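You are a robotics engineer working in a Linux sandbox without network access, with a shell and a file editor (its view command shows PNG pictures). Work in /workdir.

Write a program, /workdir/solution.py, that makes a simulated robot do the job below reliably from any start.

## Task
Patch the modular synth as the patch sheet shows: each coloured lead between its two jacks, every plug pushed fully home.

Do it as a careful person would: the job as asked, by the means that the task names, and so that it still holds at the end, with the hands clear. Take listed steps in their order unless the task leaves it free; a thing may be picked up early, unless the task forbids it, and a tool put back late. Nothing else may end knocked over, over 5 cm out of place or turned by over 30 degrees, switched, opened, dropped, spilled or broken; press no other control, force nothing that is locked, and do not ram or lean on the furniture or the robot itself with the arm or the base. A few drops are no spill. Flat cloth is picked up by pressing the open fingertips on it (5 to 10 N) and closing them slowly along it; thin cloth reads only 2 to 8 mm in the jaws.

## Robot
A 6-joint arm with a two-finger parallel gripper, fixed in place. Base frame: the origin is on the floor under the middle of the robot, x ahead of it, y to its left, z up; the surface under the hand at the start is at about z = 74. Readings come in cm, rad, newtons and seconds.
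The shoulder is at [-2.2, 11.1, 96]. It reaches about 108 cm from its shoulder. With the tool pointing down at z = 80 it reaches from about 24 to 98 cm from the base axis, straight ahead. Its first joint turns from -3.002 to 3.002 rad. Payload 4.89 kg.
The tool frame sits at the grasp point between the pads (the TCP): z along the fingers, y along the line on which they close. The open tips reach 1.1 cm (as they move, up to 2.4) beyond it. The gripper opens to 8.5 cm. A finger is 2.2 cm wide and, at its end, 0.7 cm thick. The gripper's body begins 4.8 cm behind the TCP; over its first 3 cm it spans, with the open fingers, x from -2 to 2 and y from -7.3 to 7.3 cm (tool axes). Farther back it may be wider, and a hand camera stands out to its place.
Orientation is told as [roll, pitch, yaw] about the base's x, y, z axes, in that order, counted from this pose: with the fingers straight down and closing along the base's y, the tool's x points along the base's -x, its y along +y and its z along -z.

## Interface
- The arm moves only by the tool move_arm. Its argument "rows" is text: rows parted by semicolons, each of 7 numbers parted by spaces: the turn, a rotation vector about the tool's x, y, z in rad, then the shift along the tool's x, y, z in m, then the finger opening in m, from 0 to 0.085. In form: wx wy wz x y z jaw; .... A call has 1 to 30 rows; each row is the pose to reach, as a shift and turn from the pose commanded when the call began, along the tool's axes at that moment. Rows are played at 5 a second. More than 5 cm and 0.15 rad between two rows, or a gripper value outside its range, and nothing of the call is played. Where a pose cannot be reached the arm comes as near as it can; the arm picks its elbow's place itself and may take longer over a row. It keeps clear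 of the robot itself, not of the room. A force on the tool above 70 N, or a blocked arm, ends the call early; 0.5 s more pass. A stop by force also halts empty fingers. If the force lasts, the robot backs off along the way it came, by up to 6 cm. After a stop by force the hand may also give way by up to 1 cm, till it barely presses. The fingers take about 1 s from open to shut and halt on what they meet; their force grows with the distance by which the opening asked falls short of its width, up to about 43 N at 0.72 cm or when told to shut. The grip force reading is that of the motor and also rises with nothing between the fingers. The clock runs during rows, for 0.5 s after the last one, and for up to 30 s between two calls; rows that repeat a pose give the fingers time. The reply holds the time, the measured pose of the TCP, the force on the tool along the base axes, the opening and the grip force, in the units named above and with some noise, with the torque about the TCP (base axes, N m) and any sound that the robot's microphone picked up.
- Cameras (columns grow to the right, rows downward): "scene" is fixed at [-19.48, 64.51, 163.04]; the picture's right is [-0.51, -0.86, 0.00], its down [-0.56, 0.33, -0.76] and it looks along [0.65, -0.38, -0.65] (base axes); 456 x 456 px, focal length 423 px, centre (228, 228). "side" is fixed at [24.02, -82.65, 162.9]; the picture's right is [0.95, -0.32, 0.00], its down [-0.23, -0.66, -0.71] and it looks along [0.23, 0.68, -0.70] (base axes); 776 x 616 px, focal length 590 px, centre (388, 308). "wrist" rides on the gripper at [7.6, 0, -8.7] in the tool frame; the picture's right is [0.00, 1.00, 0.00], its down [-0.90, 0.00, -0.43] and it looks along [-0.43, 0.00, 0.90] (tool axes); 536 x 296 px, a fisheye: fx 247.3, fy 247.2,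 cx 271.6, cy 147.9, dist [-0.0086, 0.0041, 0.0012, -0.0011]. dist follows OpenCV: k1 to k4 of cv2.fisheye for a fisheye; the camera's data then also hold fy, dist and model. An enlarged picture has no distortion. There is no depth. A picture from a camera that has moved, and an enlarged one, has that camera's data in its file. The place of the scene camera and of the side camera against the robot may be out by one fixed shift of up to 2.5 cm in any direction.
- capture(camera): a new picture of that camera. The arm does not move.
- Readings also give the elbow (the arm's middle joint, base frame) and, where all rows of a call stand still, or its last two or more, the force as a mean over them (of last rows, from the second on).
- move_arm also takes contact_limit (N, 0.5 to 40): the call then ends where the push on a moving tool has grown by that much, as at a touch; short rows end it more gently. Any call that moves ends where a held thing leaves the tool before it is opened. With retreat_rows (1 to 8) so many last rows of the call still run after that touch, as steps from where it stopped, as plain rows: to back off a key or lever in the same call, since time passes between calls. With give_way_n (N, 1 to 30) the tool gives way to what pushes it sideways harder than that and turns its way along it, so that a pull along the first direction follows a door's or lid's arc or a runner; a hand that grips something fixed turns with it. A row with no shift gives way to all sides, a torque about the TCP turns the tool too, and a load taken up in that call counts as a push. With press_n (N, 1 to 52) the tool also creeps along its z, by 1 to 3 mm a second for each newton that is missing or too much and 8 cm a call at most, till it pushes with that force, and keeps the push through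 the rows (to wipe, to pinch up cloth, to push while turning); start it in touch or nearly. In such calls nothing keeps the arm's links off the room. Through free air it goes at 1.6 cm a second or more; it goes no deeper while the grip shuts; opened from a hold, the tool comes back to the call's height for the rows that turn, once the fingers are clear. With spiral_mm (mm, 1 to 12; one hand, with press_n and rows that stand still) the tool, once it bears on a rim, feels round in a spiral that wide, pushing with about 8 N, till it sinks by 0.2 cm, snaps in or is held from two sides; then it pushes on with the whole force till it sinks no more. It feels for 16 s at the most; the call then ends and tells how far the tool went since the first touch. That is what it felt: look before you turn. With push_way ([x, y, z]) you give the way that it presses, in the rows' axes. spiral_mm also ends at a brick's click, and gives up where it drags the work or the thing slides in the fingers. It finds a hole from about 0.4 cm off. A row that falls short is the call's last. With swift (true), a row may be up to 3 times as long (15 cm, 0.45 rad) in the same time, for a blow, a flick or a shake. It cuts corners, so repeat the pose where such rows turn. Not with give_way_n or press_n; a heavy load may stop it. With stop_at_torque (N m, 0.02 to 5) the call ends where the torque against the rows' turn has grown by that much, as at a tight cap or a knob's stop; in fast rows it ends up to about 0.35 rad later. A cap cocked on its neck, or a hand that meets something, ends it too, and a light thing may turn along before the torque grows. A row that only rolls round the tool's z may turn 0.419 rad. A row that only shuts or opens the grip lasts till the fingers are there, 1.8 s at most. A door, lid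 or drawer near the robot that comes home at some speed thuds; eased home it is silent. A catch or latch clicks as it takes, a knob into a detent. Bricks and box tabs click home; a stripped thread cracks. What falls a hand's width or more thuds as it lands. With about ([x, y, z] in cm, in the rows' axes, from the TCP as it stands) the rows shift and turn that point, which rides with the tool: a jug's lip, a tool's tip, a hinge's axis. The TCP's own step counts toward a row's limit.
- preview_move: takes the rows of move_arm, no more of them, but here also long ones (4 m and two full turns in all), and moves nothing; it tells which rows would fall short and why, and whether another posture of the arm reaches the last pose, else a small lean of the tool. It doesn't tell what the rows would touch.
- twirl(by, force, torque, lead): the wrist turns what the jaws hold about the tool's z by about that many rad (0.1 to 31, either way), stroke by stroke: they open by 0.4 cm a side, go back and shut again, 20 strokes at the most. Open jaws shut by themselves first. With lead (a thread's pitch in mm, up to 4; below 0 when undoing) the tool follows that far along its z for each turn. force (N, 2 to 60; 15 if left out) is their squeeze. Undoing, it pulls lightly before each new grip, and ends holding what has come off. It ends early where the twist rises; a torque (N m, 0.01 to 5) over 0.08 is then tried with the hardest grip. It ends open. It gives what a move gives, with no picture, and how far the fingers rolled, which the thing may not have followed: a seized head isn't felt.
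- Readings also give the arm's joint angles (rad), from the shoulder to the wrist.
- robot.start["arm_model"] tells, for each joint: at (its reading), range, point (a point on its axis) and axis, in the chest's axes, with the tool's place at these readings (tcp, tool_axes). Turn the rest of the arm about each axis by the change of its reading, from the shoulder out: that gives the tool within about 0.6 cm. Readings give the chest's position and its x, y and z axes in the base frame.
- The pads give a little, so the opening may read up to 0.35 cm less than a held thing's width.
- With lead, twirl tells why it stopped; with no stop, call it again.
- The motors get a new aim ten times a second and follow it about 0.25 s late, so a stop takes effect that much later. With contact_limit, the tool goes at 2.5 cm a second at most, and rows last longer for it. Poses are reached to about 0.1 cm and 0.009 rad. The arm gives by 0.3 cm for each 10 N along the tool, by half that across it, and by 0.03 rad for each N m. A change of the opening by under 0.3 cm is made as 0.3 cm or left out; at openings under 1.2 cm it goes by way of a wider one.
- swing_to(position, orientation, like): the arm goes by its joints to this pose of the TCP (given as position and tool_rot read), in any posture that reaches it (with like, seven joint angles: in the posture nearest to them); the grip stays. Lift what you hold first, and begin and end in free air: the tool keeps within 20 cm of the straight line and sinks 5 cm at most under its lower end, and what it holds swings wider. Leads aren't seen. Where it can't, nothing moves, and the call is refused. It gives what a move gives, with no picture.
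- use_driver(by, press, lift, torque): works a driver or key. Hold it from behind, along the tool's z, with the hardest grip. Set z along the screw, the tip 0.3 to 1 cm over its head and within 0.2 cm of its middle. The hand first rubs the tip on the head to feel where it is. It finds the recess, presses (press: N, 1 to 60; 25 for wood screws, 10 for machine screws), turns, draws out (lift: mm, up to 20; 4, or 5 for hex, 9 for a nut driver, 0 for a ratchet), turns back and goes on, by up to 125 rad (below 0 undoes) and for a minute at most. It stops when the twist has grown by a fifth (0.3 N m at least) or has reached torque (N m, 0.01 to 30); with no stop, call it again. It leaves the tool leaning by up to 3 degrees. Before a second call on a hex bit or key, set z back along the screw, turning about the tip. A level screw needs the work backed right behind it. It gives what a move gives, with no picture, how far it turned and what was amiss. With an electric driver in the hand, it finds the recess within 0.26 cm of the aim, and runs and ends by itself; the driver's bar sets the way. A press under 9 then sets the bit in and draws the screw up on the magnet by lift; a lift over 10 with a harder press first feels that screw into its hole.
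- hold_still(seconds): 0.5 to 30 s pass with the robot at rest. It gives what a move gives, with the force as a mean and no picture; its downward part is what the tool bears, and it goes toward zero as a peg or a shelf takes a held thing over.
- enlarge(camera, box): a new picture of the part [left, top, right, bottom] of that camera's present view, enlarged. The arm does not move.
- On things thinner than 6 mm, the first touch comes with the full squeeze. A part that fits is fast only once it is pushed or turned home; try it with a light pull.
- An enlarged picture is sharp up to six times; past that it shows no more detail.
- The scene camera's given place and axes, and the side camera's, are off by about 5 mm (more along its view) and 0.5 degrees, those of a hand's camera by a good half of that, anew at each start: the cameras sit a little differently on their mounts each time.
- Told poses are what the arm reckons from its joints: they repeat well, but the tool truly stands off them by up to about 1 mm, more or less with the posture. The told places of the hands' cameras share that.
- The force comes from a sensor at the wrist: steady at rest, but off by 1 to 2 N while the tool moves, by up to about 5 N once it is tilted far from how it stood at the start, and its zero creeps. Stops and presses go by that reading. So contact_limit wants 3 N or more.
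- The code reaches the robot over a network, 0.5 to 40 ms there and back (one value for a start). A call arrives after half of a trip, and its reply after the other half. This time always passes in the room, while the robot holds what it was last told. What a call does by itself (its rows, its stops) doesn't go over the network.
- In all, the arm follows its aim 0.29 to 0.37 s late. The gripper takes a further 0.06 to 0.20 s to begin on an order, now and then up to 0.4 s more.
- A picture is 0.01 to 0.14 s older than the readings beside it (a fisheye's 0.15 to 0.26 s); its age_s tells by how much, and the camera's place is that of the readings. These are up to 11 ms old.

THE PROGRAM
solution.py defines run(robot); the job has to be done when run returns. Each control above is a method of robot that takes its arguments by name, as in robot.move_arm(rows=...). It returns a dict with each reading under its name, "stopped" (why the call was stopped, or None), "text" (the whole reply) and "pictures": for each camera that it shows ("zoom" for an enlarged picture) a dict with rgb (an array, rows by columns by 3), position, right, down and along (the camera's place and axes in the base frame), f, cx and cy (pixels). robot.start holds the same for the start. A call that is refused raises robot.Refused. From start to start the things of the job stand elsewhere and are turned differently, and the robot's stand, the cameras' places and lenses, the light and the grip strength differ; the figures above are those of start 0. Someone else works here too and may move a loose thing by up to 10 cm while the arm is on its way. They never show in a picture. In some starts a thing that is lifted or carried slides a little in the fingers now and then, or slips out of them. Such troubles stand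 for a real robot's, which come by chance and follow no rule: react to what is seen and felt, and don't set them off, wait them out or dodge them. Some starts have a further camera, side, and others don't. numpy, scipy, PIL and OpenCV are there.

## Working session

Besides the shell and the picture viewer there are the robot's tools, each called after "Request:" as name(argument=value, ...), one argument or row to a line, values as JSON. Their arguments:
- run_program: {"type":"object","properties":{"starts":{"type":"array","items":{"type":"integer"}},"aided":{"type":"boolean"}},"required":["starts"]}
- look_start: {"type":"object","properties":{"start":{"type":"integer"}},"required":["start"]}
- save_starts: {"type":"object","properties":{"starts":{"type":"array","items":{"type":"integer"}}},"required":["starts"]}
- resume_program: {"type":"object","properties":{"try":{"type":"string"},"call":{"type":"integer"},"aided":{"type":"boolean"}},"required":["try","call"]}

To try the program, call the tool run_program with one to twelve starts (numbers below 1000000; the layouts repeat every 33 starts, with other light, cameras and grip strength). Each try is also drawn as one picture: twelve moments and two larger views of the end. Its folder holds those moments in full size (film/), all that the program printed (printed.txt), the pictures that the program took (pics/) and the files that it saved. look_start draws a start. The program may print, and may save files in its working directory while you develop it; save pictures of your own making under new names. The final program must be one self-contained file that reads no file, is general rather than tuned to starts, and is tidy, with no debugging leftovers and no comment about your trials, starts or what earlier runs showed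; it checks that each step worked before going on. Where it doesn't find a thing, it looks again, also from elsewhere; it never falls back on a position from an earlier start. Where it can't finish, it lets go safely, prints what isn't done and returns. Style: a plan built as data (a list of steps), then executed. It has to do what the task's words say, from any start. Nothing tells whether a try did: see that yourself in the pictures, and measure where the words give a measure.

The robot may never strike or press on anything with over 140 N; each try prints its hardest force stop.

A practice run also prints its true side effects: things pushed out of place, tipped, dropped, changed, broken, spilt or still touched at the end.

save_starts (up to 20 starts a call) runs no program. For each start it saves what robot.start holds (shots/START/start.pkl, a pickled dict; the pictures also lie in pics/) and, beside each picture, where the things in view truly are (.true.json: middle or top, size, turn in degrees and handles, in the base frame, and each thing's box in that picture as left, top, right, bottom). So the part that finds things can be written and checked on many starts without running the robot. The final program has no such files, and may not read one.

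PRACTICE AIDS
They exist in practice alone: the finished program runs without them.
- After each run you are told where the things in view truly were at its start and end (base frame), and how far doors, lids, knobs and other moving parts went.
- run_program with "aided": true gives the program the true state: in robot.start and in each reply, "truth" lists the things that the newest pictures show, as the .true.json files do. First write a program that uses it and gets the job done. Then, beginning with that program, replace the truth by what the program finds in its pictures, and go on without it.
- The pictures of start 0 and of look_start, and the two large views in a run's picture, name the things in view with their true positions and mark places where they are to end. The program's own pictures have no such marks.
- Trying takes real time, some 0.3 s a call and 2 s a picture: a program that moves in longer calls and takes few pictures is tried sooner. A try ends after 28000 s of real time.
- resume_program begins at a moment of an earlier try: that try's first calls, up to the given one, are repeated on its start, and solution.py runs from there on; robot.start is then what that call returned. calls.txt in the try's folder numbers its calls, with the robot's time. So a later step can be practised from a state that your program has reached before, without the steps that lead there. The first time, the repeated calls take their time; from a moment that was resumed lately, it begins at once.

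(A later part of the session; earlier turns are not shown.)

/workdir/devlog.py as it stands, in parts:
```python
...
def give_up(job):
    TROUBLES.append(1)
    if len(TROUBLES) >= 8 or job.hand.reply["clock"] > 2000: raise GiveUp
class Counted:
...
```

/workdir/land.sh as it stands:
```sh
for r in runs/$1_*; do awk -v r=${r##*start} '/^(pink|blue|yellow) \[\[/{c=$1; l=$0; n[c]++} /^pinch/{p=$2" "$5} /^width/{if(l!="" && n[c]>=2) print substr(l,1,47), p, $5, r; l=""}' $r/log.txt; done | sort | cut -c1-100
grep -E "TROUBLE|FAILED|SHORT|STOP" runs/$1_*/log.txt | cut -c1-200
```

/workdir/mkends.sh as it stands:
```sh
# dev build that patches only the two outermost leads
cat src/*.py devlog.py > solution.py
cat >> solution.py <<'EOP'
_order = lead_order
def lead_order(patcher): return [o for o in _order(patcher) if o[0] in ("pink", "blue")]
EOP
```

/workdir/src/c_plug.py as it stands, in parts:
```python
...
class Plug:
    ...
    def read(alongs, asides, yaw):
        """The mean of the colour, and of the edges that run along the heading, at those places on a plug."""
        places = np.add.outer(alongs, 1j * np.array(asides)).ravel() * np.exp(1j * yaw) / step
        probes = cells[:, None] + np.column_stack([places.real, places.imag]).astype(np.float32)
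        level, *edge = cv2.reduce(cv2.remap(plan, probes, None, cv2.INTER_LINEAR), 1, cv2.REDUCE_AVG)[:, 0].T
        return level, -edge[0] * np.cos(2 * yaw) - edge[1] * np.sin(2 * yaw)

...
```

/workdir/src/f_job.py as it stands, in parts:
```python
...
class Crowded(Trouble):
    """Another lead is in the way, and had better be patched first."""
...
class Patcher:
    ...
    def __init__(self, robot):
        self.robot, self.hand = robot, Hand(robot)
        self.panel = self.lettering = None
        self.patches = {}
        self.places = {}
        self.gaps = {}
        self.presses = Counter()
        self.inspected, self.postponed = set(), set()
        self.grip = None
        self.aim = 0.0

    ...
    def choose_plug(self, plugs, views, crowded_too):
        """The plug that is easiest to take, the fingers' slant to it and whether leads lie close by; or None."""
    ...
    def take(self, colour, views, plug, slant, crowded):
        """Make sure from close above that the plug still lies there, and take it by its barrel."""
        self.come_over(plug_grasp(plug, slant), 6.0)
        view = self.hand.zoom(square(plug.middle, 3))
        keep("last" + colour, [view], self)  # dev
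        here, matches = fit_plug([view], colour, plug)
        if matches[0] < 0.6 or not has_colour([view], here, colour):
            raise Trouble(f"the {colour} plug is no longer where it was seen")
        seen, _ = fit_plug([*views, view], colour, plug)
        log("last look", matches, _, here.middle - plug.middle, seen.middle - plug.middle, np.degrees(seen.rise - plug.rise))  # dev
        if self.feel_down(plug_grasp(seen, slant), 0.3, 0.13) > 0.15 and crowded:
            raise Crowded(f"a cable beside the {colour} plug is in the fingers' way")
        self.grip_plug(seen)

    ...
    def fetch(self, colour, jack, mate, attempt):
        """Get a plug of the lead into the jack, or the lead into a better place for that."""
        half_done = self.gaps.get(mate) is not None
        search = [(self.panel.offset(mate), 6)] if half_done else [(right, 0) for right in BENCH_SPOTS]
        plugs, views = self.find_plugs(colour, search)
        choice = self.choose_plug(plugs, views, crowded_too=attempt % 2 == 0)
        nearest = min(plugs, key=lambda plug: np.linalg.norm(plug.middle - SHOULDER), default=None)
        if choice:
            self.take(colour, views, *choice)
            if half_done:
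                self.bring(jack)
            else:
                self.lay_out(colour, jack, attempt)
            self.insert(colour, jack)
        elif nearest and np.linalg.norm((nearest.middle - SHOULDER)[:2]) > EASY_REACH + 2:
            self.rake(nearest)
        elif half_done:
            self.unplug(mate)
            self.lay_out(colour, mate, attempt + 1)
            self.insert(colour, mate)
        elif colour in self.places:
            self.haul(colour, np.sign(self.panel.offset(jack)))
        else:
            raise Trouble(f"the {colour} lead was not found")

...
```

Request:
run_program(
  starts=[33007,33010,1007,226,201,203,1028,33002],
)

```text
start 33007: the program ran to its end; ended at 1054 s after 477 calls; force stops 0; side effects: none; picture: runs/040_start33007/film.png
truly, at the start (base frame, cm): blue synth lead middle [6.1, 80.2, 74.2]; blue synth plug middle [13.0, 88.1, 74.5], turned 81.0 degrees; blue synth plug middle [15.6, 84.8, 74.5], turned 38.0 degrees; yellow synth lead middle [78.2, 18.1, 75.1]; yellow synth plug middle [84.0, 26.8, 75.4], turned 1.0 degrees; yellow synth plug middle [86.9, 23.9, 75.4], turned -32.0 degrees; green synth lead middle [22.2, 73.9, 75.1]; green synth plug middle [28.1, 82.7, 75.4], turned 126.0 degrees; green synth plug middle [31.1, 79.7, 75.4], turned -13.0 degrees; red synth lead middle [42.3, 33.8, 75.1]; red synth plug middle [33.5, 39.6, 75.4], turned -153.0 degrees; red synth plug middle [36.4, 42.6, 75.4], turned -148.0 degrees; orange synth lead middle [89.5, 6.1, 74.2]; orange synth plug middle [98.8, 11.0, 74.5], turned -33.0 degrees; orange synth plug middle [100.0, 6.9, 74.5], turned -62.0 degrees; purple synth lead middle [20.0, 56.1, 75.1]
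truly, at the end (base frame, cm): blue synth lead middle [31.1, 49.3, 81.7]; blue synth plug middle [39.9, 52.7, 84.7], turned -45.0 degrees; blue synth plug middle [34.4, 58.4, 84.7], turned -43.0 degrees; yellow synth lead middle [78.3, 18.2, 75.1]; yellow synth plug middle [84.0, 26.9, 75.4], turned 6.0 degrees; yellow synth plug middle [87.0, 23.9, 75.4], turned -17.0 degrees; green synth lead middle [22.3, 74.0, 75.1]; green synth plug middle [28.2, 82.8, 75.4], turned 110.0 degrees; green synth plug middle [31.1, 79.8, 75.4], turned -10.0 degrees; red synth lead middle [42.3, 33.9, 75.1]; red synth plug middle [33.6, 39.8, 75.4], turned 55.0 degrees; red synth plug middle [36.6, 42.7, 75.4], turned 57.0 degrees; orange synth lead middle [89.5, 6.1, 74.2]; orange synth plug middle [98.8, 11.0, 74.5], turned -33.0 degrees; orange synth plug middle [100.0, 6.9, 74.5], turned -62.0 degrees; purple synth lead middle [19.5, 55.9, 75.1]
blue lead, jack 4: a cable beside the blue plug is in the fingers' way
blue lead, jack 4: a cable beside the blue plug is in the fingers' way
blue lead, jack 4: a cable beside the blue plug is in the fingers' way
blue lead, jack 4: a cable beside the blue plug is in the fingers' way
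blue plug home in jack 4 from the left: no plug is home in it
All plugs are home.

start 33010: the program ran to its end; ended at 566 s after 262 calls; force stops 0; side effects: none; picture: runs/040_start33010/film.png
truly, at the start (base frame, cm): blue synth lead middle [20.7, 81.2, 74.2]; blue synth plug middle [21.7, 91.7, 74.5], turned 117.0 degrees; blue synth plug middle [25.7, 90.5, 74.5], turned 73.0 degrees; yellow synth lead middle [82.2, 7.3, 75.1]; yellow synth plug middle [88.2, 16.0, 75.4], turned -1.0 degrees; yellow synth plug middle [91.1, 12.9, 75.4], turned -34.0 degrees; green synth lead middle [27.7, 64.5, 75.1]; green synth plug middle [33.7, 73.1, 75.4], turned 125.0 degrees; green synth plug middle [36.6, 70.1, 75.4], turned -15.0 degrees; red synth lead middle [46.7, 23.9, 75.1]; red synth plug middle [38.1, 30.0, 75.4], turned -155.0 degrees; red synth plug middle [41.1, 32.9, 75.4], turned -149.0 degrees; orange synth lead middle [82.7, -7.1, 74.2]; orange synth plug middle [89.3, 1.0, 74.5], turned -9.0 degrees; orange synth plug middle [91.9, -2.2, 74.5], turned -38.0 degrees; purple synth lead middle [25.0, 46.8, 75.1]
truly, at the end (base frame, cm): blue synth lead middle [35.8, 39.3, 81.8]; blue synth plug middle [44.7, 42.6, 84.7], turned -46.0 degrees; blue synth plug middle [39.3, 48.4, 84.7], turned -40.0 degrees; yellow synth lead middle [82.3, 7.4, 75.1]; yellow synth plug middle [88.3, 16.0, 75.4], turned -14.0 degrees; yellow synth plug middle [91.2, 13.0, 75.4], turned -25.0 degrees; green synth lead middle [27.7, 64.5, 75.1]; green synth plug middle [33.7, 73.2, 75.4], turned 102.0 degrees; green synth plug middle [36.7, 70.1, 75.4], turned -13.0 degrees; red synth lead middle [46.8, 24.0, 75.1]; red synth plug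 middle [38.2, 30.1, 75.4], turned 53.0 degrees; red synth plug middle [41.3, 33.0, 75.4], turned 56.0 degrees; orange synth lead middle [82.7, -7.1, 74.2]; orange synth plug middle [89.3, 1.0, 74.5], turned -9.0 degrees; orange synth plug middle [91.9, -2.2, 74.5], turned -38.0 degrees; purple synth lead middle [24.9, 46.7, 75.1]
All plugs are home.

start 1007: the program ran to its end; ended at 816 s after 386 calls; force stops 0; side effects: none; picture: runs/040_start1007/film.png
truly, at the start (base frame, cm): blue synth lead middle [1.3, 79.4, 74.2]; blue synth plug middle [6.7, 88.4, 74.5], turned 91.0 degrees; blue synth plug middle [9.8, 85.6, 74.5], turned 48.0 degrees; yellow synth lead middle [81.7, 21.6, 75.1]; yellow synth plug middle [87.5, 30.4, 75.4], turned 10.0 degrees; yellow synth plug middle [90.5, 27.4, 75.4], turned -29.0 degrees; green synth lead middle [25.8, 77.5, 75.1]; green synth plug middle [31.6, 86.2, 75.4], turned 126.0 degrees; green synth plug middle [34.6, 83.3, 75.4], turned -13.0 degrees; red synth lead middle [45.8, 37.3, 75.1]; red synth plug middle [37.0, 43.2, 75.4], turned -154.0 degrees; red synth plug middle [40.0, 46.1, 75.4], turned -149.0 degrees; orange synth lead middle [79.7, 8.3, 74.2]; orange synth plug middle [89.0, 13.3, 74.5], turned -44.0 degrees; orange synth plug middle [90.0, 9.3, 74.5], turned -66.0 degrees; purple synth lead middle [23.5, 59.7, 75.1]
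truly, at the end (base frame, cm): blue synth lead middle [26.6, 59.2, 78.0]; blue synth plug middle [17.3, 71.1, 75.4], turned 32.0 degrees; blue synth plug middle [37.9, 61.8, 84.7], turned -43.0 degrees; yellow synth lead middle [81.8, 21.7, 75.1]; yellow synth plug middle [87.6, 30.4, 75.4], turned 51.0 degrees; yellow synth plug middle [90.5, 27.5, 75.4], turned -13.0 degrees; green synth lead middle [25.9, 77.5, 75.1]; green synth plug middle [31.7, 86.3, 75.4], turned 116.0 degrees; green synth plug middle [34.7, 83.3, 75.4], turned 6.0 degrees; red synth lead middle [45.8, 37.4, 75.1]; red synth plug middle [37.1, 43.3, 75.4], turned 57.0 degrees; red synth plug middle [40.1, 46.3, 75.4], turned 64.0 degrees; orange synth lead middle [79.7, 8.3, 74.2]; orange synth plug middle [89.0, 13.3, 74.5], turned -44.0 degrees; orange synth plug middle [90.0, 9.3, 74.5], turned -62.0 degrees; purple synth lead middle [23.4, 59.6, 75.1]
blue lead, jack 4: a cable beside the blue plug is in the fingers' way
blue lead, jack 4: a cable beside the blue plug is in the fingers' way
blue lead, jack 4: the fingers did not close on a plug
blue lead, jack 4: the fingers did not close on a plug
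blue lead, jack 4: the fingers did not close on a plug
blue lead, jack 4: the fingers did not close on a plug
blue plug home in jack 4 from the left: no plug is home in it
blue lead, jack 4: the fingers did not close on a plug
blue lead, jack 4: the fingers did not close on a plug
gave up (dev)

start 226: the program ran to its end; ended at 735 s after 339 calls; force stops 0; side effects: synth kit board is still touched; ms blue lead b is still touched; ms purple lead b is still touched; picture: runs/040_start226/film.png
truly, at the start (base frame, cm): blue synth lead middle [1.5, 88.0, 74.2]; blue synth plug middle [1.3, 98.5, 74.5], turned 123.0 degrees; blue synth plug middle [5.4, 97.7, 74.5], turned 80.0 degrees; yellow synth lead middle [71.1, 25.1, 75.1]; yellow synth plug middle [79.9, 30.9, 75.4], turned -32.0 degrees; green synth lead middle [15.2, 81.0, 75.1]; green synth plug middle [21.0, 89.8, 75.4], turned 126.0 degrees; green synth plug middle [24.0, 86.8, 75.4], turned -13.0 degrees; red synth lead middle [35.2, 40.9, 75.1]; red synth plug middle [26.4, 46.7, 75.4], turned -153.0 degrees; red synth plug middle [29.4, 49.7, 75.4], turned -148.0 degrees; orange synth lead middle [88.2, 6.4, 74.2]; orange synth plug middle [90.8, 16.6, 74.5], turned 14.0 degrees; orange synth plug middle [94.6, 14.8, 74.5], turned -8.0 degrees; purple synth lead middle [12.9, 63.2, 75.1]; purple synth plug middle [4.1, 69.0, 75.4], turned 102.0 degrees
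truly, at the end (base frame, cm): blue synth lead middle [14.3, 61.8, 78.9]; blue synth plug middle [27.1, 65.1, 84.7], turned 134.0 degrees; blue synth plug middle [4.0, 72.0, 75.4], turned -142.0 degrees; yellow synth lead middle [71.2, 25.2, 75.1]; green synth lead middle [15.2, 81.0, 75.1]; green synth plug middle [21.1, 89.8, 75.4], turned 117.0 degrees; green synth plug middle [24.0, 86.8, 75.4], turned 15.0 degrees; red synth lead middle [35.2, 40.9, 75.1]; red synth plug middle [26.5, 46.8, 75.4], turned 82.0 degrees; red synth plug middle [29.5, 49.8, 75.4], turned 103.0 degrees; orange synth lead middle [88.2, 6.4, 74.2]; orange synth plug middle [90.8, 16.6, 74.5], turned 14.0 degrees; orange synth plug middle [94.6, 14.8, 74.5], turned -8.0 degrees; purple synth lead middle [12.7, 62.5, 75.1]; purple synth plug middle [4.2, 68.9, 75.4], turned 136.0 degrees; purple synth plug middle [6.6, 70.5, 75.4], turned 47.0 degrees
blue lead, jack 4: the fingers did not close on a plug
blue lead, jack 4: the fingers did not close on a plug
blue lead, jack 4: the fingers did not close on a plug
blue lead, jack 4: the fingers did not close on a plug
blue lead, jack 4: the fingers did not close on a plug
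blue lead, jack 4: the fingers did not close on a plug
blue plug home in jack 4 from the left: no plug is home in it
blue lead, jack 4: the fingers did not close on a plug
blue lead, jack 4: the fingers did not close on a plug
gave up (dev)

start 201: the program ran to its end; ended at 1222 s after 545 calls; force stops 0; side effects: none; picture: runs/040_start201/film.png
truly, at the start (base frame, cm): blue synth lead middle [43.8, 57.4, 74.2]; blue synth plug middle [50.3, 65.6, 74.5], turned 84.0 degrees; blue synth plug middle [53.0, 62.3, 74.5], turned 40.0 degrees; yellow synth lead middle [58.1, -32.5, 75.1]; yellow synth plug middle [68.3, -30.4, 75.4], turned -36.0 degrees; yellow synth plug middle [68.3, -34.6, 75.4], turned -74.0 degrees; green synth lead middle [58.0, 46.5, 75.1]; green synth plug middle [68.3, 48.6, 75.4], turned 81.0 degrees; green synth plug middle [68.3, 44.4, 75.4], turned -58.0 degrees; red synth lead middle [43.8, 4.0, 75.1]; red synth plug middle [41.7, 14.3, 75.4], turned 161.0 degrees; red synth plug middle [45.9, 14.3, 75.4], turned 166.0 degrees; orange synth lead middle [57.0, -40.4, 74.2]; orange synth plug middle [67.1, -43.8, 74.5], turned -90.0 degrees; orange synth plug middle [64.6, -47.2, 74.5], turned -117.0 degrees; purple synth lead middle [43.8, 35.6, 75.1]
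truly, at the end (base frame, cm): blue synth lead middle [47.0, 23.2, 81.8]; blue synth plug middle [55.7, 19.1, 84.7], turned -89.0 degrees; blue synth plug middle [55.8, 27.0, 84.7], turned 88.0 degrees; yellow synth lead middle [58.1, -32.5, 75.1]; yellow synth plug middle [68.4, -30.4, 75.4], turned -45.0 degrees; yellow synth plug middle [68.4, -34.6, 75.4], turned -68.0 degrees; green synth lead middle [58.1, 46.5, 75.1]; green synth plug middle [68.5, 48.6, 75.4], turned 68.0 degrees; green synth plug middle [68.4, 44.4, 75.4], turned -80.0 degrees; red synth lead middle [43.9, 4.0, 75.1]; red synth plug middle [42.0, 14.4, 75.4], turned 11.0 degrees; red synth plug middle [46.2, 14.4, 75.4], turned 46.0 degrees; orange synth lead middle [57.0, -40.4, 74.2]; orange synth plug middle [67.1, -43.8, 74.5], turned -90.0 degrees; orange synth plug middle [64.6, -47.2, 74.5], turned -116.0 degrees; purple synth lead middle [42.7, 35.8, 75.1]
blue lead, jack 4: a cable beside the blue plug is in the fingers' way
blue lead, jack 4: a cable beside the blue plug is in the fingers' way
blue lead, jack 4: a cable beside the blue plug is in the fingers' way
blue lead, jack 4: a cable beside the blue plug is in the fingers' way
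blue plug home in jack 4 from the left: no plug is home in it
blue lead, jack 4: a cable beside the blue plug is in the fingers' way
All plugs are home.

start 203: the program ran to its end; ended at 501 s after 234 calls; force stops 0; side effects: none; picture: runs/040_start203/film.png
truly, at the start (base frame, cm): blue synth lead middle [19.8, 86.3, 74.2]; blue synth plug middle [20.1, 96.7, 74.5], turned 120.0 degrees; blue synth plug middle [24.2, 95.8, 74.5], turned 77.0 degrees; yellow synth lead middle [89.5, 22.2, 75.1]; yellow synth plug middle [94.9, 31.2, 75.4], turned 3.0 degrees; yellow synth plug middle [98.0, 28.3, 75.4], turned -30.0 degrees; green synth lead middle [31.6, 76.0, 75.1]; green synth plug middle [37.1, 85.0, 75.4], turned 128.0 degrees; green synth plug middle [40.2, 82.1, 75.4], turned -11.0 degrees; red synth lead middle [53.0, 36.6, 75.1]; red synth plug middle [44.0, 42.2, 75.4], turned -151.0 degrees; red synth plug middle [46.9, 45.2, 75.4], turned -146.0 degrees; orange synth lead middle [107.2, 1.4, 74.2]; orange synth plug middle [106.4, 11.9, 74.5], turned 172.0 degrees; orange synth plug middle [110.6, 11.4, 74.5], turned 172.0 degrees; purple synth lead middle [29.9, 58.2, 75.1]
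truly, at the end (base frame, cm): blue synth lead middle [41.6, 51.8, 80.8]; blue synth plug middle [44.0, 60.5, 84.7], turned -36.0 degrees; blue synth plug middle [49.8, 55.0, 84.7], turned 137.0 degrees; yellow synth lead middle [89.5, 22.2, 75.1]; yellow synth plug middle [94.9, 31.2, 75.4], turned 65.0 degrees; yellow synth plug middle [98.0, 28.3, 75.4], turned -6.0 degrees; green synth lead middle [31.6, 76.1, 75.1]; green synth plug middle [37.2, 85.0, 75.4], turned 124.0 degrees; green synth plug middle [40.2, 82.2, 75.4], turned 96.0 degrees; red synth lead middle [53.0, 36.7, 75.1]; red synth plug middle [44.1, 42.2, 75.4], turned 69.0 degrees; red synth plug middle [47.0, 45.3, 75.4], turned 62.0 degrees; orange synth lead middle [107.2, 1.4, 74.2]; orange synth plug middle [106.4, 11.9, 74.5], turned 172.0 degrees; orange synth plug middle [110.6, 11.4, 74.5], turned 172.0 degrees; purple synth lead middle [29.8, 58.2, 75.2]
blue lead, jack 4: a cable beside the blue plug is in the fingers' way
All plugs are home.

start 1028: the program ran to its end; ended at 870 s after 391 calls; force stops 0; side effects: none; picture: runs/040_start1028/film.png
truly, at the start (base frame, cm): blue synth lead middle [19.8, 86.3, 74.2]; blue synth plug middle [20.1, 96.7, 74.5], turned 120.0 degrees; blue synth plug middle [24.2, 95.8, 74.5], turned 77.0 degrees; yellow synth lead middle [89.5, 22.2, 75.1]; yellow synth plug middle [94.9, 31.2, 75.4], turned 3.0 degrees; yellow synth plug middle [98.0, 28.3, 75.4], turned -30.0 degrees; green synth lead middle [31.6, 76.0, 75.1]; green synth plug middle [37.1, 85.0, 75.4], turned 128.0 degrees; green synth plug middle [40.2, 82.1, 75.4], turned -11.0 degrees; red synth lead middle [53.0, 36.6, 75.1]; red synth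 plug middle [44.0, 42.2, 75.4], turned -151.0 degrees; red synth plug middle [46.9, 45.2, 75.4], turned -146.0 degrees; orange synth lead middle [107.2, 1.4, 74.2]; orange synth plug middle [106.4, 11.9, 74.5], turned 172.0 degrees; orange synth plug middle [110.6, 11.4, 74.5], turned 172.0 degrees; purple synth lead middle [29.9, 58.2, 75.1]
truly, at the end (base frame, cm): blue synth lead middle [41.4, 51.7, 81.6]; blue synth plug middle [50.0, 55.3, 84.7], turned -43.0 degrees; blue synth plug middle [44.2, 60.7, 84.7], turned -41.0 degrees; yellow synth lead middle [89.5, 22.2, 75.1]; yellow synth plug middle [95.0, 31.2, 75.4], turned -14.0 degrees; yellow synth plug middle [98.1, 28.3, 75.4], turned 86.0 degrees; green synth lead middle [31.5, 76.0, 75.1]; green synth plug middle [37.0, 84.8, 75.4], turned 115.0 degrees; green synth plug middle [40.2, 82.2, 75.4], turned 56.0 degrees; red synth lead middle [53.1, 36.7, 75.1]; red synth plug middle [44.2, 42.3, 75.4], turned 68.0 degrees; red synth plug middle [47.1, 45.4, 75.4], turned 83.0 degrees; orange synth lead middle [107.2, 1.4, 74.2]; orange synth plug middle [106.4, 11.9, 74.5], turned 172.0 degrees; orange synth plug middle [110.6, 11.4, 74.5], turned 172.0 degrees; purple synth lead middle [29.0, 57.5, 75.1]
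blue lead, jack 4: a cable beside the blue plug is in the fingers' way
blue lead, jack 4: a cable beside the blue plug is in the fingers' way
blue lead, jack 4: a cable beside the blue plug is in the fingers' way
All plugs are home.

start 33002: the program ran to its end; ended at 837 s after 385 calls; force stops 0; side effects: none; picture: runs/040_start33002/film.png
truly, at the start (base frame, cm): blue synth lead middle [44.7, 66.9, 74.2]; blue synth plug middle [55.2, 67.8, 74.5], turned 37.0 degrees; blue synth plug middle [54.7, 63.6, 74.5], turned -6.0 degrees; yellow synth lead middle [58.1, -32.5, 75.1]; yellow synth plug middle [68.3, -30.4, 75.4], turned -44.0 degrees; yellow synth plug middle [68.3, -34.6, 75.4], turned -77.0 degrees; green synth lead middle [58.0, 46.5, 75.1]; green synth plug middle [68.4, 48.6, 75.4], turned 81.0 degrees; green synth plug middle [68.4, 44.4, 75.4], turned -58.0 degrees; red synth lead middle [43.8, 4.0, 75.1]; red synth plug middle [41.7, 14.3, 75.4], turned 162.0 degrees; red synth plug middle [45.9, 14.3, 75.4], turned 167.0 degrees; orange synth lead middle [56.0, -54.2, 74.2]; orange synth plug middle [66.1, -51.6, 74.5], turned -46.0 degrees; orange synth plug middle [66.3, -55.8, 74.5], turned -76.0 degrees; purple synth lead middle [43.8, 35.5, 75.1]
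truly, at the end (base frame, cm): blue synth lead middle [46.8, 23.0, 81.8]; blue synth plug middle [55.5, 19.0, 84.7], turned -89.0 degrees; blue synth plug middle [55.5, 26.9, 84.7], turned 88.0 degrees; yellow synth lead middle [58.1, -32.5, 75.1]; yellow synth plug middle [68.4, -30.4, 75.4], turned -7.0 degrees; yellow synth plug middle [68.4, -34.6, 75.4], turned -66.0 degrees; green synth lead middle [57.9, 46.6, 75.1]; green synth plug middle [68.0, 48.6, 75.4], turned 67.0 degrees; green synth plug middle [68.4, 44.4, 75.4], turned -64.0 degrees; red synth lead middle [43.8, 4.0, 75.1]; red synth plug middle [41.9, 14.3, 75.4], turned 7.0 degrees; red synth plug middle [46.1, 14.3, 75.4], turned 9.0 degrees; orange synth lead middle [56.0, -54.2, 74.2]; orange synth plug middle [66.1, -51.6, 74.5], turned -46.0 degrees; orange synth plug middle [66.3, -55.8, 74.5], turned -76.0 degrees; purple synth lead middle [43.3, 35.7, 75.1]
blue lead, jack 4: a cable beside the blue plug is in the fingers' way
blue lead, jack 4: a cable beside the blue plug is in the fingers' way
blue lead, jack 4: a cable beside the blue plug is in the fingers' way
All plugs are home.
```

```bash
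cd /workdir && cp final_v1.py solution.py; sh land.sh 040
```

```text
blue [[-33.95 11.01 -9.35] [76.40 0.11] [0.96 0 True 0.22] 1.87] 1028
blue [[-34.44 11.08 -9.27] [83.87 0.04] [0.93 0 True 0.13] 2.29] 203
blue [[-36.85 5.75 -9.24] [64.95 2.10] [1.00 1. True -0.06] 2.03] 33010
blue [[-37.96 8.38 -9.34] [66.02 -2.34] [1.00 1 True 0.72] 1.93] 1007
blue [[-38.09 8.08 -9.32] [64.95 -1.59] [1.00 1 True 0.50] 1.90] 33002
blue [[-38.16 8.37 -9.18] [69.34 -1.64] [1.00 1 True 0.80] 1.89] 33007
blue [[-38.24 6.94 -9.25] [69.46 -0.48] [1.00 0 True 0.24] 1.87] 33007
blue [[-38.31 8.69 -9.29] [71.54 -1.87] [1.00 1 True 0.67] 1.87] 201
blue [[-38.47 8.02 -9.25] [74.00 -0.09] [1.00 1 True 0.10] 2.24] 33007
blue [[-38.58 8.94 -9.22] [79.10 -0.61] [1.00 1 True 0.81] 1.84] 33007
blue [[-38.84 7.06 -9.28] [61.30 0.16] [1.00 0. True 0.31] 1.85] 201
blue [[-39.03 8.54 -9.32] [80.48 -0.26] [1.00 1 True 0.86] 1.92] 1028
blue [[-39.52 8.76 -9.26] [78.96 -1.35] [1.00 1 True 0.77] 1.91] 201
blue [[-39.63 7.68 -9.30] [65.20 -0.08] [1.00 1 True 0.37] 1.93] 201
blue [[-39.90 9.11 -9.32] [80.00 -1.29] [1.00 1 True 0.78] 1.85] 33002
blue [[-40.74 9.17 -9.19] [80.27 -1.99] [1.00 1 True 0.72] 2.82] 1007
blue [[-40.75 9.18 -9.26] [80.05 -2.22] [1.00 1 True 0.78] 2.91] 1007
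blue [[-40.76 9.19 -9.24] [79.87 -2.29] [1.00 1 True 0.73] 2.86] 1007
blue [[-40.76 9.19 -9.27] [79.97 -2.53] [1.00 1 True 0.79] 2.87] 1007
blue [[-40.77 9.18 -9.31] [80.10 -2.38] [1.00 1 True 0.83] 2.94] 1007
blue [[-40.77 9.19 -9.29] [80.46 -1.97] [1.00 1 True 0.82] 2.91] 1007
blue [[-41.15 12.29 -9.26] [84.82 0.49] [0.96 0 False -0.12] 1.92] 226
blue [[-41.24 12.13 -9.29] [84.54 0.52] [0.89 0 True -0.07] 2.02] 226
blue [[-41.29 11.90 -9.29] [84.31 0.80] [0.96 0 True -0.07] 2.03] 226
blue [[-41.40 11.63 -9.32] [83.60 0.51] [0.96 1 False -0.03] 1.97] 226
blue [[-41.44 11.37 -9.27] [82.79 0.75] [0.96 0 False -0.12] 1.91] 226
blue [[-41.46 4.75 -8.86] [59.85 -0.85] [1.00 1 False -0.26] 1.84] 1028
blue [[-41.47 8.84 -9.25] [73.47 -0.46] [1.00 1 True 0.20] 2.36] 201
blue [[-41.52 11.13 -9.24] [82.70 0.48] [1.00 0 False -0.15] 1.87] 226
blue [[-41.59 4.72 -9.03] [59.80 -2.19] [1.00 1 True -0.10] 2.03] 33002
blue [[-41.62 10.96 -9.29] [82.48 0.48] [0.93 0 True -0.09] 2.00] 226
blue [[-41.67 10.83 -9.23] [84.30 0.69] [1.00 1 True -0.13] 1.97] 226
pink [[35.68 9.56 -9.28] [-74.47 0.18] [1.00 1. True -0.03] 2.04] 201
pink [[36.78 9.59 -9.28] [-75.37 -0.29] [1.00 1 True -0.09] 2.01] 1007
pink [[37.18 9.66 -9.27] [-75.54 -0.11] [1.00 1 False -0.10] 1.92] 33002
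pink [[37.43 10.32 -9.34] [-76.75 0.06] [1.00 1 True -0.08] 2.05] 226
pink [[37.84 8.50 -9.26] [-63.96 -0.18] [1.00 1 True -0.11] 1.99] 203
pink [[40.78 9.35 -9.32] [-76.08 -0.01] [1.00 1 True -0.03] 2.12] 33007
pink [[40.80 9.44 -9.22] [-76.39 0.31] [1.00 1. False -0.04] 1.99] 33010
pink [[41.68 9.90 -9.28] [-76.78 -0.07] [1.00 1 False -0.12] 1.89] 1028
runs/040_start1007/log.txt:TROUBLE blue 3 a cable beside the blue plug is in the fingers' way
runs/040_start1007/log.txt:TROUBLE blue 3 a cable beside the blue plug is in the fingers' way
runs/040_start1007/log.txt:TROUBLE blue 3 the fingers did not close on a plug
runs/040_start1007/log.txt:TROUBLE blue 3 the fingers did not close on a plug
runs/040_start1007/log.txt:TROUBLE blue 3 the fingers did not close on a plug
runs/040_start1007/log.txt:TROUBLE blue 3 the fingers did not close on a plug
runs/040_start1007/log.txt:FAILED blue plug home in jack 4 from the left no plug is home in it
runs/040_start1007/log.txt:TROUBLE blue 3 the fingers did not close on a plug
runs/040_start1007/log.txt:TROUBLE blue 3 the fingers did not close on a plug
runs/040_start1028/log.txt:TROUBLE blue 3 a cable beside the blue plug is in the fingers' way
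runs/040_start1028/log.txt:TROUBLE blue 3 a cable beside the blue plug is in the fingers' way
runs/040_start1028/log.txt:TROUBLE blue 3 a cable beside the blue plug is in the fingers' way
runs/040_start201/log.txt:TROUBLE blue 3 a cable beside the blue plug is in the fingers' way
runs/040_start201/log.txt:TROUBLE blue 3 a cable beside the blue plug is in the fingers' way
runs/040_start201/log.txt:TROUBLE blue 3 a cable beside the blue plug is in the fingers' way
runs/040_start201/log.txt:TROUBLE blue 3 a cable beside the blue plug is in the fingers' way
runs/040_start201/log.txt:FAILED blue plug home in jack 4 from the left no plug is home in it
runs/040_start201/log.txt:TROUBLE blue 3 a cable beside the blue plug is in the fingers' way
runs/040_start203/log.txt:TROUBLE blue 3 a cable beside the blue plug is in the fingers' way
runs/040_start226/log.txt:TROUBLE blue 3 the fingers did not close on a plug
runs/040_start226/log.txt:TROUBLE blue 3 the fingers did not close on a plug
runs/040_start226/log.txt:TROUBLE blue 3 the fingers did not close on a plug
runs/040_start226/log.txt:TROUBLE blue 3 the fingers did not close on a plug
runs/040_start226/log.txt:TROUBLE blue 3 the fingers did not close on a plug
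runs/040_start226/log.txt:TROUBLE blue 3 the fingers did not close on a plug
runs/040_start226/log.txt:FAILED blue plug home in jack 4 from the left no plug is home in it
runs/040_start226/log.txt:TROUBLE blue 3 the fingers did not close on a plug
runs/040_start226/log.txt:TROUBLE blue 3 the fingers did not close on a plug
runs/040_start33002/log.txt:TROUBLE blue 3 a cable beside the blue plug is in the fingers' way
runs/040_start33002/log.txt:TROUBLE blue 3 a cable beside the blue plug is in the fingers' way
runs/040_start33002/log.txt:TROUBLE blue 3 a cable beside the blue plug is in the fingers' way
runs/040_start33007/log.txt:TROUBLE blue 3 a cable beside the blue plug is in the fingers' way
runs/040_start33007/log.txt:TROUBLE blue 3 a cable beside the blue plug is in the fingers' way
runs/040_start33007/log.txt:TROUBLE blue 3 a cable beside the blue plug is in the fingers' way
runs/040_start33007/log.txt:TROUBLE blue 3 a cable beside the blue plug is in the fingers' way
runs/040_start33007/log.txt:FAILED blue plug home in jack 4 from the left no plug is home in it
```

```bash
cd /workdir && grep -h "^width" runs/040_start226/log.txt | cut -c1-12 | tr '\n' ' '; echo; grep -h "^pinch" runs/02[789]_*/log.txt | tr -d '[]' | awk '{print $5}' | sort -g | tail -12 | tr '\n' ' '; echo; python3 - <<'EOF'
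def sub(f,a,b):
    s=open(f).read(); assert s.count(a)==1,(a,s.count(a)); open(f,'w').write(s.replace(a,b))
f='src/f_job.py'
sub(f,"self.presses = Counter()","self.presses, self.failed_grips = Counter(), Counter()")
sub(f,'''0.3, 0.13) > 0.15 and crowded:
            raise Crowded(f"a cable beside the {colour} plug is in the fingers' way")''','''0.3, 0.13) > (0.15 if crowded else 0.35):
            raise Crowded(f"something beside the {colour} plug is in the fingers' way")''')
sub(f,'''        choice = self.choose_plug(plugs, views, crowded_too=attempt % 2 == 0)
''','''        choice = self.failed_grips[colour] < 2 and self.choose_plug(plugs, views, crowded_too=attempt % 2 == 0)
        self.failed_grips[colour] = self.failed_grips[colour] + 1 if choice else 0
''')
sub(f,'''            self.take(colour, views, *choice)
''','''            self.take(colour, views, *choice)
            self.failed_grips[colour] = 0
''')
EOF
sed -i 's/len(TROUBLES) >= 8 or job.hand.reply\["clock"\] > 2000/len(TROUBLES) >= 14 or job.hand.reply["clock"] > 2600/' devlog.py; sh mkends.sh; grep -n -A28 "def fetch" src/f_job.py
```

```text
width 0.96 [ width 0.96 [ width 0.96 [ width 0.96 [ width 0.96 [ width 0.96 [ width 1.40 [ width 1.44 [ width 1.40 [ width 1.40 [ width 1.40 [ width 1.44 [ width 1.44 [ width 1.44 [ 
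0.02 0.02 0.03 0.04 0.04 0.04 0.05 0.06 0.06 0.12 0.18 0.22 
582:    def fetch(self, colour, jack, mate, attempt):
583-        """Get a plug of the lead into the jack, or the lead into a better place for that."""
584-        half_done = self.gaps.get(mate) is not None
585-        search = [(self.panel.offset(mate), 6)] if half_done else [(right, 0) for right in BENCH_SPOTS]
586-        plugs, views = self.find_plugs(colour, search)
587-        choice = self.failed_grips[colour] < 2 and self.choose_plug(plugs, views, crowded_too=attempt % 2 == 0)
588-        self.failed_grips[colour] = self.failed_grips[colour] + 1 if choice else 0
589-        nearest = min(plugs, key=lambda plug: np.linalg.norm(plug.middle - SHOULDER), default=None)
590-        if choice:
591-            self.take(colour, views, *choice)
592-            self.failed_grips[colour] = 0
593-            if half_done:
594-                self.bring(jack)
595-            else:
596-                self.lay_out(colour, jack, attempt)
597-            self.insert(colour, jack)
598-        elif nearest and np.linalg.norm((nearest.middle - SHOULDER)[:2]) > EASY_REACH + 2:
599-            self.rake(nearest)
600-        elif half_done:
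601-            self.unplug(mate)
602-            self.lay_out(colour, mate, attempt + 1)
603-            self.insert(colour, mate)
604-        elif colour in self.places:
605-            self.haul(colour, np.sign(self.panel.offset(jack)))
606-        else:
607-            raise Trouble(f"the {colour} lead was not found")
608-
609-    def is_home(self, jack):
610-        """Whether the plug sits flush; after repeated presses a hairline is put down to the measurement."""
```

Request:
run_program(
  starts=[1007,226,201],
)

```text
start 1007: the program ran to its end; ended at 876 s after 391 calls; force stops 0; side effects: none; picture: runs/041_start1007/film.png
truly, at the start (base frame, cm): blue synth lead middle [1.3, 79.4, 74.2]; blue synth plug middle [6.7, 88.4, 74.5], turned 91.0 degrees; blue synth plug middle [9.8, 85.6, 74.5], turned 48.0 degrees; yellow synth lead middle [81.7, 21.6, 75.1]; yellow synth plug middle [87.5, 30.4, 75.4], turned 10.0 degrees; yellow synth plug middle [90.5, 27.4, 75.4], turned -29.0 degrees; green synth lead middle [25.8, 77.5, 75.1]; green synth plug middle [31.6, 86.2, 75.4], turned 126.0 degrees; green synth plug middle [34.6, 83.3, 75.4], turned -13.0 degrees; red synth lead middle [45.8, 37.3, 75.1]; red synth plug middle [37.0, 43.2, 75.4], turned -154.0 degrees; red synth plug middle [40.0, 46.1, 75.4], turned -149.0 degrees; orange synth lead middle [79.7, 8.3, 74.2]; orange synth plug middle [89.0, 13.3, 74.5], turned -44.0 degrees; orange synth plug middle [90.0, 9.3, 74.5], turned -66.0 degrees; purple synth lead middle [23.5, 59.7, 75.1]
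truly, at the end (base frame, cm): blue synth lead middle [34.6, 52.9, 81.7]; blue synth plug middle [43.5, 56.3, 84.7], turned -45.0 degrees; blue synth plug middle [37.9, 61.9, 84.7], turned -43.0 degrees; yellow synth lead middle [81.8, 21.7, 75.1]; yellow synth plug middle [87.5, 30.4, 75.4], turned -15.0 degrees; yellow synth plug middle [90.5, 27.4, 75.4], turned -28.0 degrees; green synth lead middle [25.8, 77.5, 75.1]; green synth plug middle [31.7, 86.3, 75.4], turned 129.0 degrees; green synth plug middle [34.6, 83.3, 75.4], turned 119.0 degrees; red synth lead middle [45.8, 37.4, 75.1]; red synth plug middle [37.2, 43.3, 75.4], turned 53.0 degrees; red synth plug middle [40.1, 46.3, 75.4], turned 56.0 degrees; orange synth lead middle [79.7, 8.3, 74.2]; orange synth plug middle [89.0, 13.3, 74.5], turned -47.0 degrees; orange synth plug middle [90.0, 9.3, 74.5], turned -62.0 degrees; purple synth lead middle [23.2, 59.5, 75.1]
blue lead, jack 4: something beside the blue plug is in the fingers' way
blue lead, jack 4: something beside the blue plug is in the fingers' way
blue lead, jack 4: something beside the blue plug is in the fingers' way
All plugs are home.

start 226: the program ran to its end; ended at 1061 s after 468 calls; force stops 0; side effects: none; picture: runs/041_start226/film.png
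truly, at the start (base frame, cm): blue synth lead middle [1.5, 88.0, 74.2]; blue synth plug middle [1.3, 98.5, 74.5], turned 123.0 degrees; blue synth plug middle [5.4, 97.7, 74.5], turned 80.0 degrees; yellow synth lead middle [71.1, 25.1, 75.1]; yellow synth plug middle [79.9, 30.9, 75.4], turned -32.0 degrees; green synth lead middle [15.2, 81.0, 75.1]; green synth plug middle [21.0, 89.8, 75.4], turned 126.0 degrees; green synth plug middle [24.0, 86.8, 75.4], turned -13.0 degrees; red synth lead middle [35.2, 40.9, 75.1]; red synth plug middle [26.4, 46.7, 75.4], turned -153.0 degrees; red synth plug middle [29.4, 49.7, 75.4], turned -148.0 degrees; orange synth lead middle [88.2, 6.4, 74.2]; orange synth plug middle [90.8, 16.6, 74.5], turned 14.0 degrees; orange synth plug middle [94.6, 14.8, 74.5], turned -8.0 degrees; purple synth lead middle [12.9, 63.2, 75.1]; purple synth plug middle [4.1, 69.0, 75.4], turned 102.0 degrees
truly, at the end (base frame, cm): blue synth lead middle [25.0, 56.9, 81.0]; blue synth plug middle [27.5, 65.7, 84.7], turned 133.0 degrees; blue synth plug middle [33.1, 60.0, 84.7], turned 135.0 degrees; yellow synth lead middle [71.2, 25.2, 75.1]; yellow synth plug middle [77.0, 34.0, 75.4], turned 20.0 degrees; yellow synth plug middle [79.9, 31.0, 75.4], turned -21.0 degrees; green synth lead middle [15.3, 81.0, 75.1]; green synth plug middle [21.1, 89.8, 75.4], turned 114.0 degrees; green synth plug middle [24.1, 86.9, 75.4], turned 27.0 degrees; red synth lead middle [35.2, 40.9, 75.1]; red synth plug middle [26.6, 46.9, 75.4], turned 65.0 degrees; red synth plug middle [29.6, 49.9, 75.4], turned 84.0 degrees; orange synth lead middle [88.2, 6.4, 74.2]; orange synth plug middle [90.8, 16.6, 74.5], turned 14.0 degrees; orange synth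 plug middle [94.6, 14.8, 74.5], turned -8.0 degrees; purple synth lead middle [11.8, 62.0, 75.1]
blue lead, jack 4: the fingers did not close on a plug
blue lead, jack 4: the fingers did not close on a plug
blue lead, jack 4: something beside the blue plug is in the fingers' way
blue lead, jack 4: something beside the blue plug is in the fingers' way
All plugs are home.

start 201: the program ran to its end; ended at 1385 s after 618 calls; force stops 0; side effects: none; picture: runs/041_start201/film.png
truly, at the start (base frame, cm): blue synth lead middle [43.8, 57.4, 74.2]; blue synth plug middle [50.3, 65.6, 74.5], turned 84.0 degrees; blue synth plug middle [53.0, 62.3, 74.5], turned 40.0 degrees; yellow synth lead middle [58.1, -32.5, 75.1]; yellow synth plug middle [68.3, -30.4, 75.4], turned -36.0 degrees; yellow synth plug middle [68.3, -34.6, 75.4], turned -74.0 degrees; green synth lead middle [58.0, 46.5, 75.1]; green synth plug middle [68.3, 48.6, 75.4], turned 81.0 degrees; green synth plug middle [68.3, 44.4, 75.4], turned -58.0 degrees; red synth lead middle [43.8, 4.0, 75.1]; red synth plug middle [41.7, 14.3, 75.4], turned 161.0 degrees; red synth plug middle [45.9, 14.3, 75.4], turned 166.0 degrees; orange synth lead middle [57.0, -40.4, 74.2]; orange synth plug middle [67.1, -43.8, 74.5], turned -90.0 degrees; orange synth plug middle [64.6, -47.2, 74.5], turned -117.0 degrees; purple synth lead middle [43.8, 35.6, 75.1]
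truly, at the end (base frame, cm): blue synth lead middle [47.4, 23.2, 81.7]; blue synth plug middle [56.0, 19.1, 84.7], turned -91.0 degrees; blue synth plug middle [56.2, 27.1, 84.7], turned 87.0 degrees; yellow synth lead middle [58.2, -32.5, 75.1]; yellow synth plug middle [68.5, -30.4, 75.4], turned -64.0 degrees; yellow synth plug middle [68.5, -34.6, 75.4], turned -73.0 degrees; green synth lead middle [58.2, 46.5, 75.1]; green synth plug middle [68.5, 48.6, 75.4], turned 62.0 degrees; green synth plug middle [68.5, 44.4, 75.4], turned -64.0 degrees; red synth lead middle [43.9, 4.0, 75.1]; red synth plug middle [42.0, 14.4, 75.4], turned 13.0 degrees; red synth plug middle [46.3, 14.4, 75.4], turned 20.0 degrees; orange synth lead middle [57.0, -40.4, 74.2]; orange synth plug middle [67.1, -43.8, 74.5], turned -79.0 degrees; orange synth plug middle [64.6, -47.2, 74.5], turned -114.0 degrees; purple synth lead middle [42.6, 35.9, 75.1]
blue lead, jack 4: something beside the blue plug is in the fingers' way
blue lead, jack 4: something beside the blue plug is in the fingers' way
blue lead, jack 4: something beside the blue plug is in the fingers' way
blue lead, jack 4: something beside the blue plug is in the fingers' way
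blue plug home in jack 4 from the left: no plug is home in it
blue lead, jack 4: something beside the blue plug is in the fingers' way
blue lead, jack 4: something beside the blue plug is in the fingers' way
All plugs are home.
```

```bash
cd /workdir && cp final_v1.py solution.py; for r in runs/041_*; do echo $r; grep -E "^(blue|option|unplug|TROUBLE|FAILED|STOP|FINAL|haul)" $r/log.txt | cut -c1-70; done
```

```text
runs/041_start1007
option 0.00 0
option 0.00 0
option 0.00 0
blue [[-60.85 3.88 -10.22] [2.51 -0.53] [1.00 1.00]] [[-56.65 3.70 -10
option 0.00 0
option 0.00 0
blue [[-38.08 8.31 -9.26] [67.89 -1.79] [1.00 1.00]]
option 0.00 624
TROUBLE blue 3 something beside the blue plug is in the fingers' way
blue [[-38.07 8.31 -9.27] [67.87 -1.75] [1.00 1.00]]
option 0.00 609
TROUBLE blue 3 something beside the blue plug is in the fingers' way
blue [[-38.07 8.31 -9.20] [67.79 -1.88] [1.00 1.00]]
unplug 0 0.02:-1,-6.8,0 0.26:-1,-5.7,-0 0.68:-0,-0.4,0 1.10:0,1.6,1 1.
blue [[-39.54 9.20 -9.27] [79.49 -1.40] [1.00 1.00]]
option 0.00 575
TROUBLE blue 3 something beside the blue plug is in the fingers' way
blue [[-39.56 9.18 -9.32] [79.43 -1.31] [1.00 1.00]]
option 0.00 586
unplug 0 0.01:-0,-3.9,-0 0.23:1,-7.4,-1 0.56:1,-3.7,-1 1.05:0,1.8,-0 1
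blue [[-41.87 4.58 -8.95] [61.03 -3.27] [1.00 1.00]]
option 0.00 231
FINAL [0 0.01] [1 None] [2 None] [3 0.00] [13 None] [14 -0.01] [15 -0.
runs/041_start201
option 0.00 0
option 0.00 0
option 0.00 0
blue [[-55.39 2.85 -10.27] [39.42 -0.66] [1.00 1.00]] [[-58.63 5.52 -1
option 0.00 0
option 0.00 0
blue [[-38.27 8.73 -9.14] [69.73 -2.57] [1.00 1.00]]
option 0.00 852
TROUBLE blue 3 something beside the blue plug is in the fingers' way
blue [[-38.30 8.74 -9.16] [69.48 -2.49] [1.00 1.00]]
option 0.00 826
TROUBLE blue 3 something beside the blue plug is in the fingers' way
blue [[-38.30 8.73 -9.20] [69.32 -2.79] [1.00 1.00]]
unplug 0 0.00:-2,-5.7,-0 0.27:0,-4.7,-0 0.70:-0,-2.2,-0 1.10:1,1.2,0 1
blue [[-40.89 8.97 -9.29] [81.46 -1.38] [1.00 1.00]]
option 0.00 89
TROUBLE blue 3 something beside the blue plug is in the fingers' way
blue [[-40.89 8.91 -9.26] [81.30 -1.25] [1.00 1.00]]
option 0.00 95
TROUBLE blue 3 something beside the blue plug is in the fingers' way
blue [[-40.89 8.88 -9.25] [81.21 -1.08] [1.00 1.00]]
unplug 0 -0.00:1,-3.3,-1 0.28:1,-5.7,-1 0.61:0,-5.2,-1 1.03:1,-0.2,2 1
blue [[-39.96 9.03 -9.19] [76.64 -1.01] [1.00 1.00]]
option 0.00 379
unplug 0 0.00:0,-3.7,-1 0.31:0,-6.9,-2 0.66:1,-2.9,-1 1.06:1,-0.0,-1 1
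FAILED blue plug home in jack 4 from the left no plug is home in it
blue [[-39.58 7.74 -9.31] [65.85 -0.19] [1.00 1.00]]
option 0.00 179
TROUBLE blue 3 something beside the blue plug is in the fingers' way
blue [[-39.58 7.74 -9.24] [65.82 0.12] [1.00 1.00]]
option 0.00 186
unplug 0 0.00:-0,-5.4,-0 0.29:0,-4.9,-1 0.68:-0,-2.7,-1 1.09:1,0.8,-0 
blue [[-39.84 9.28 -9.29] [73.96 -0.78] [1.00 1.00]]
option 0.00 361
TROUBLE blue 3 something beside the blue plug is in the fingers' way
blue [[-39.86 9.25 -9.34] [73.88 -0.90] [1.00 1.00]]
option 0.00 351
unplug 0 0.01:1,-4.8,-0 0.33:0,-5.1,-0 0.75:0,-1.3,-0 1.14:0,0.2,-0 1.
blue [[-39.41 4.77 -9.16] [68.58 -1.63] [1.00 1.00]]
option 0.00 105
FINAL [0 0.02] [1 None] [2 None] [3 -0.01] [13 None] [14 -0.00] [15 -0
runs/041_start226
option 0.00 0
option 0.00 0
option 0.00 0
blue [[-58.27 -6.97 -10.26] [34.26 -0.05] [1.00 1.00]] [[-61.76 -4.60 
option 15.00 24
option 17.50 0
blue [[-41.64 10.80 -9.30] [84.03 0.60] [0.96 0.96]]
option 0.00 0
TROUBLE blue 3 the fingers did not close on a plug
blue [[-41.55 10.92 -9.23] [83.28 0.58] [0.93 0.96]]
option 0.00 0
TROUBLE blue 3 the fingers did not close on a plug
blue [[-41.47 11.06 -9.26] [82.50 0.60] [1.00 0.96]]
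unplug 0 0.01:-3,-4.3,-0 0.31:-1,-5.4,-0 0.77:0,-1.2,0 1.10:-0,1.1,0 1
blue [[-39.48 8.66 -9.27] [75.03 0.07] [1.00 1.00]]
option 0.00 320
unplug 0 -0.00:-2,-4.2,-1 0.27:-1,-5.8,-1 0.70:1,-2.2,-0 1.08:-1,0.3,-
blue [[-42.35 5.66 -9.37] [65.97 -0.44] [1.00 0.96]]
option 0.00 255
TROUBLE blue 3 something beside the blue plug is in the fingers' way
blue [[-42.33 5.65 -9.27] [66.00 -0.27] [1.00 0.96]]
option 0.00 266
TROUBLE blue 3 something beside the blue plug is in the fingers' way
blue [[-42.35 5.65 -9.37] [66.05 -0.57] [1.00 0.93]]
unplug 0 0.00:-1,-4.3,-0 0.32:-0,-5.1,-0 0.79:1,-0.1,0 1.13:0,0.2,1 1.
blue [[-41.73 10.09 -9.11] [80.24 -6.44] [1.00 1.00]]
option 0.00 0
FINAL [0 -0.01] [1 None] [2 None] [3 -0.02] [13 None] [14 -0.01] [15 -
```

```bash
cd /workdir && python3 fin.py && cp solution.py final_v2.py && diff final_v1.py final_v2.py
```

```text
unused def run
undefined set()
1441 lines; long: []
578c578
<     widths = (body > 0.5).sum(1) * step
---
>     widths = (body > 0.62).sum(1) * step
782c782
< LANE_LENGTH, EASY_REACH = 24.0, 88.0
---
> LANE_LENGTH, LANE_END, EASY_REACH = 24.0, 40.5, 88.0
830c830
<         self.presses = Counter()
---
>         self.presses, self.failed_grips = Counter(), Counter()
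1067,1068c1067,1068
<         if self.feel_down(plug_grasp(seen, slant), 0.3, 0.13) > 0.15 and crowded:
<             raise Crowded(f"a cable beside the {colour} plug is in the fingers' way")
---
>         if self.feel_down(plug_grasp(seen, slant), 0.3, 0.13) > (0.15 if crowded else 0.35):
>             raise Crowded(f"something beside the {colour} plug is in the fingers' way")
1163a1164
>             hand.nudge(0.2 * UP)
1191c1192
<         far, lane = panel.offset(jack) + side * LANE_LENGTH, (2.0, -1.0, 4.0)[attempt % 3]
---
>         far, lane = side * min(abs(panel.offset(jack)) + LANE_LENGTH, LANE_END), (2.0, -1.0, 4.0)[attempt % 3]
1327c1328,1329
<         choice = self.choose_plug(plugs, views, crowded_too=attempt % 2 == 0)
---
>         choice = self.failed_grips[colour] < 2 and self.choose_plug(plugs, views, crowded_too=attempt % 2 == 0)
>         self.failed_grips[colour] = self.failed_grips[colour] + 1 if choice else 0
1330a1333
>             self.failed_grips[colour] = 0
```

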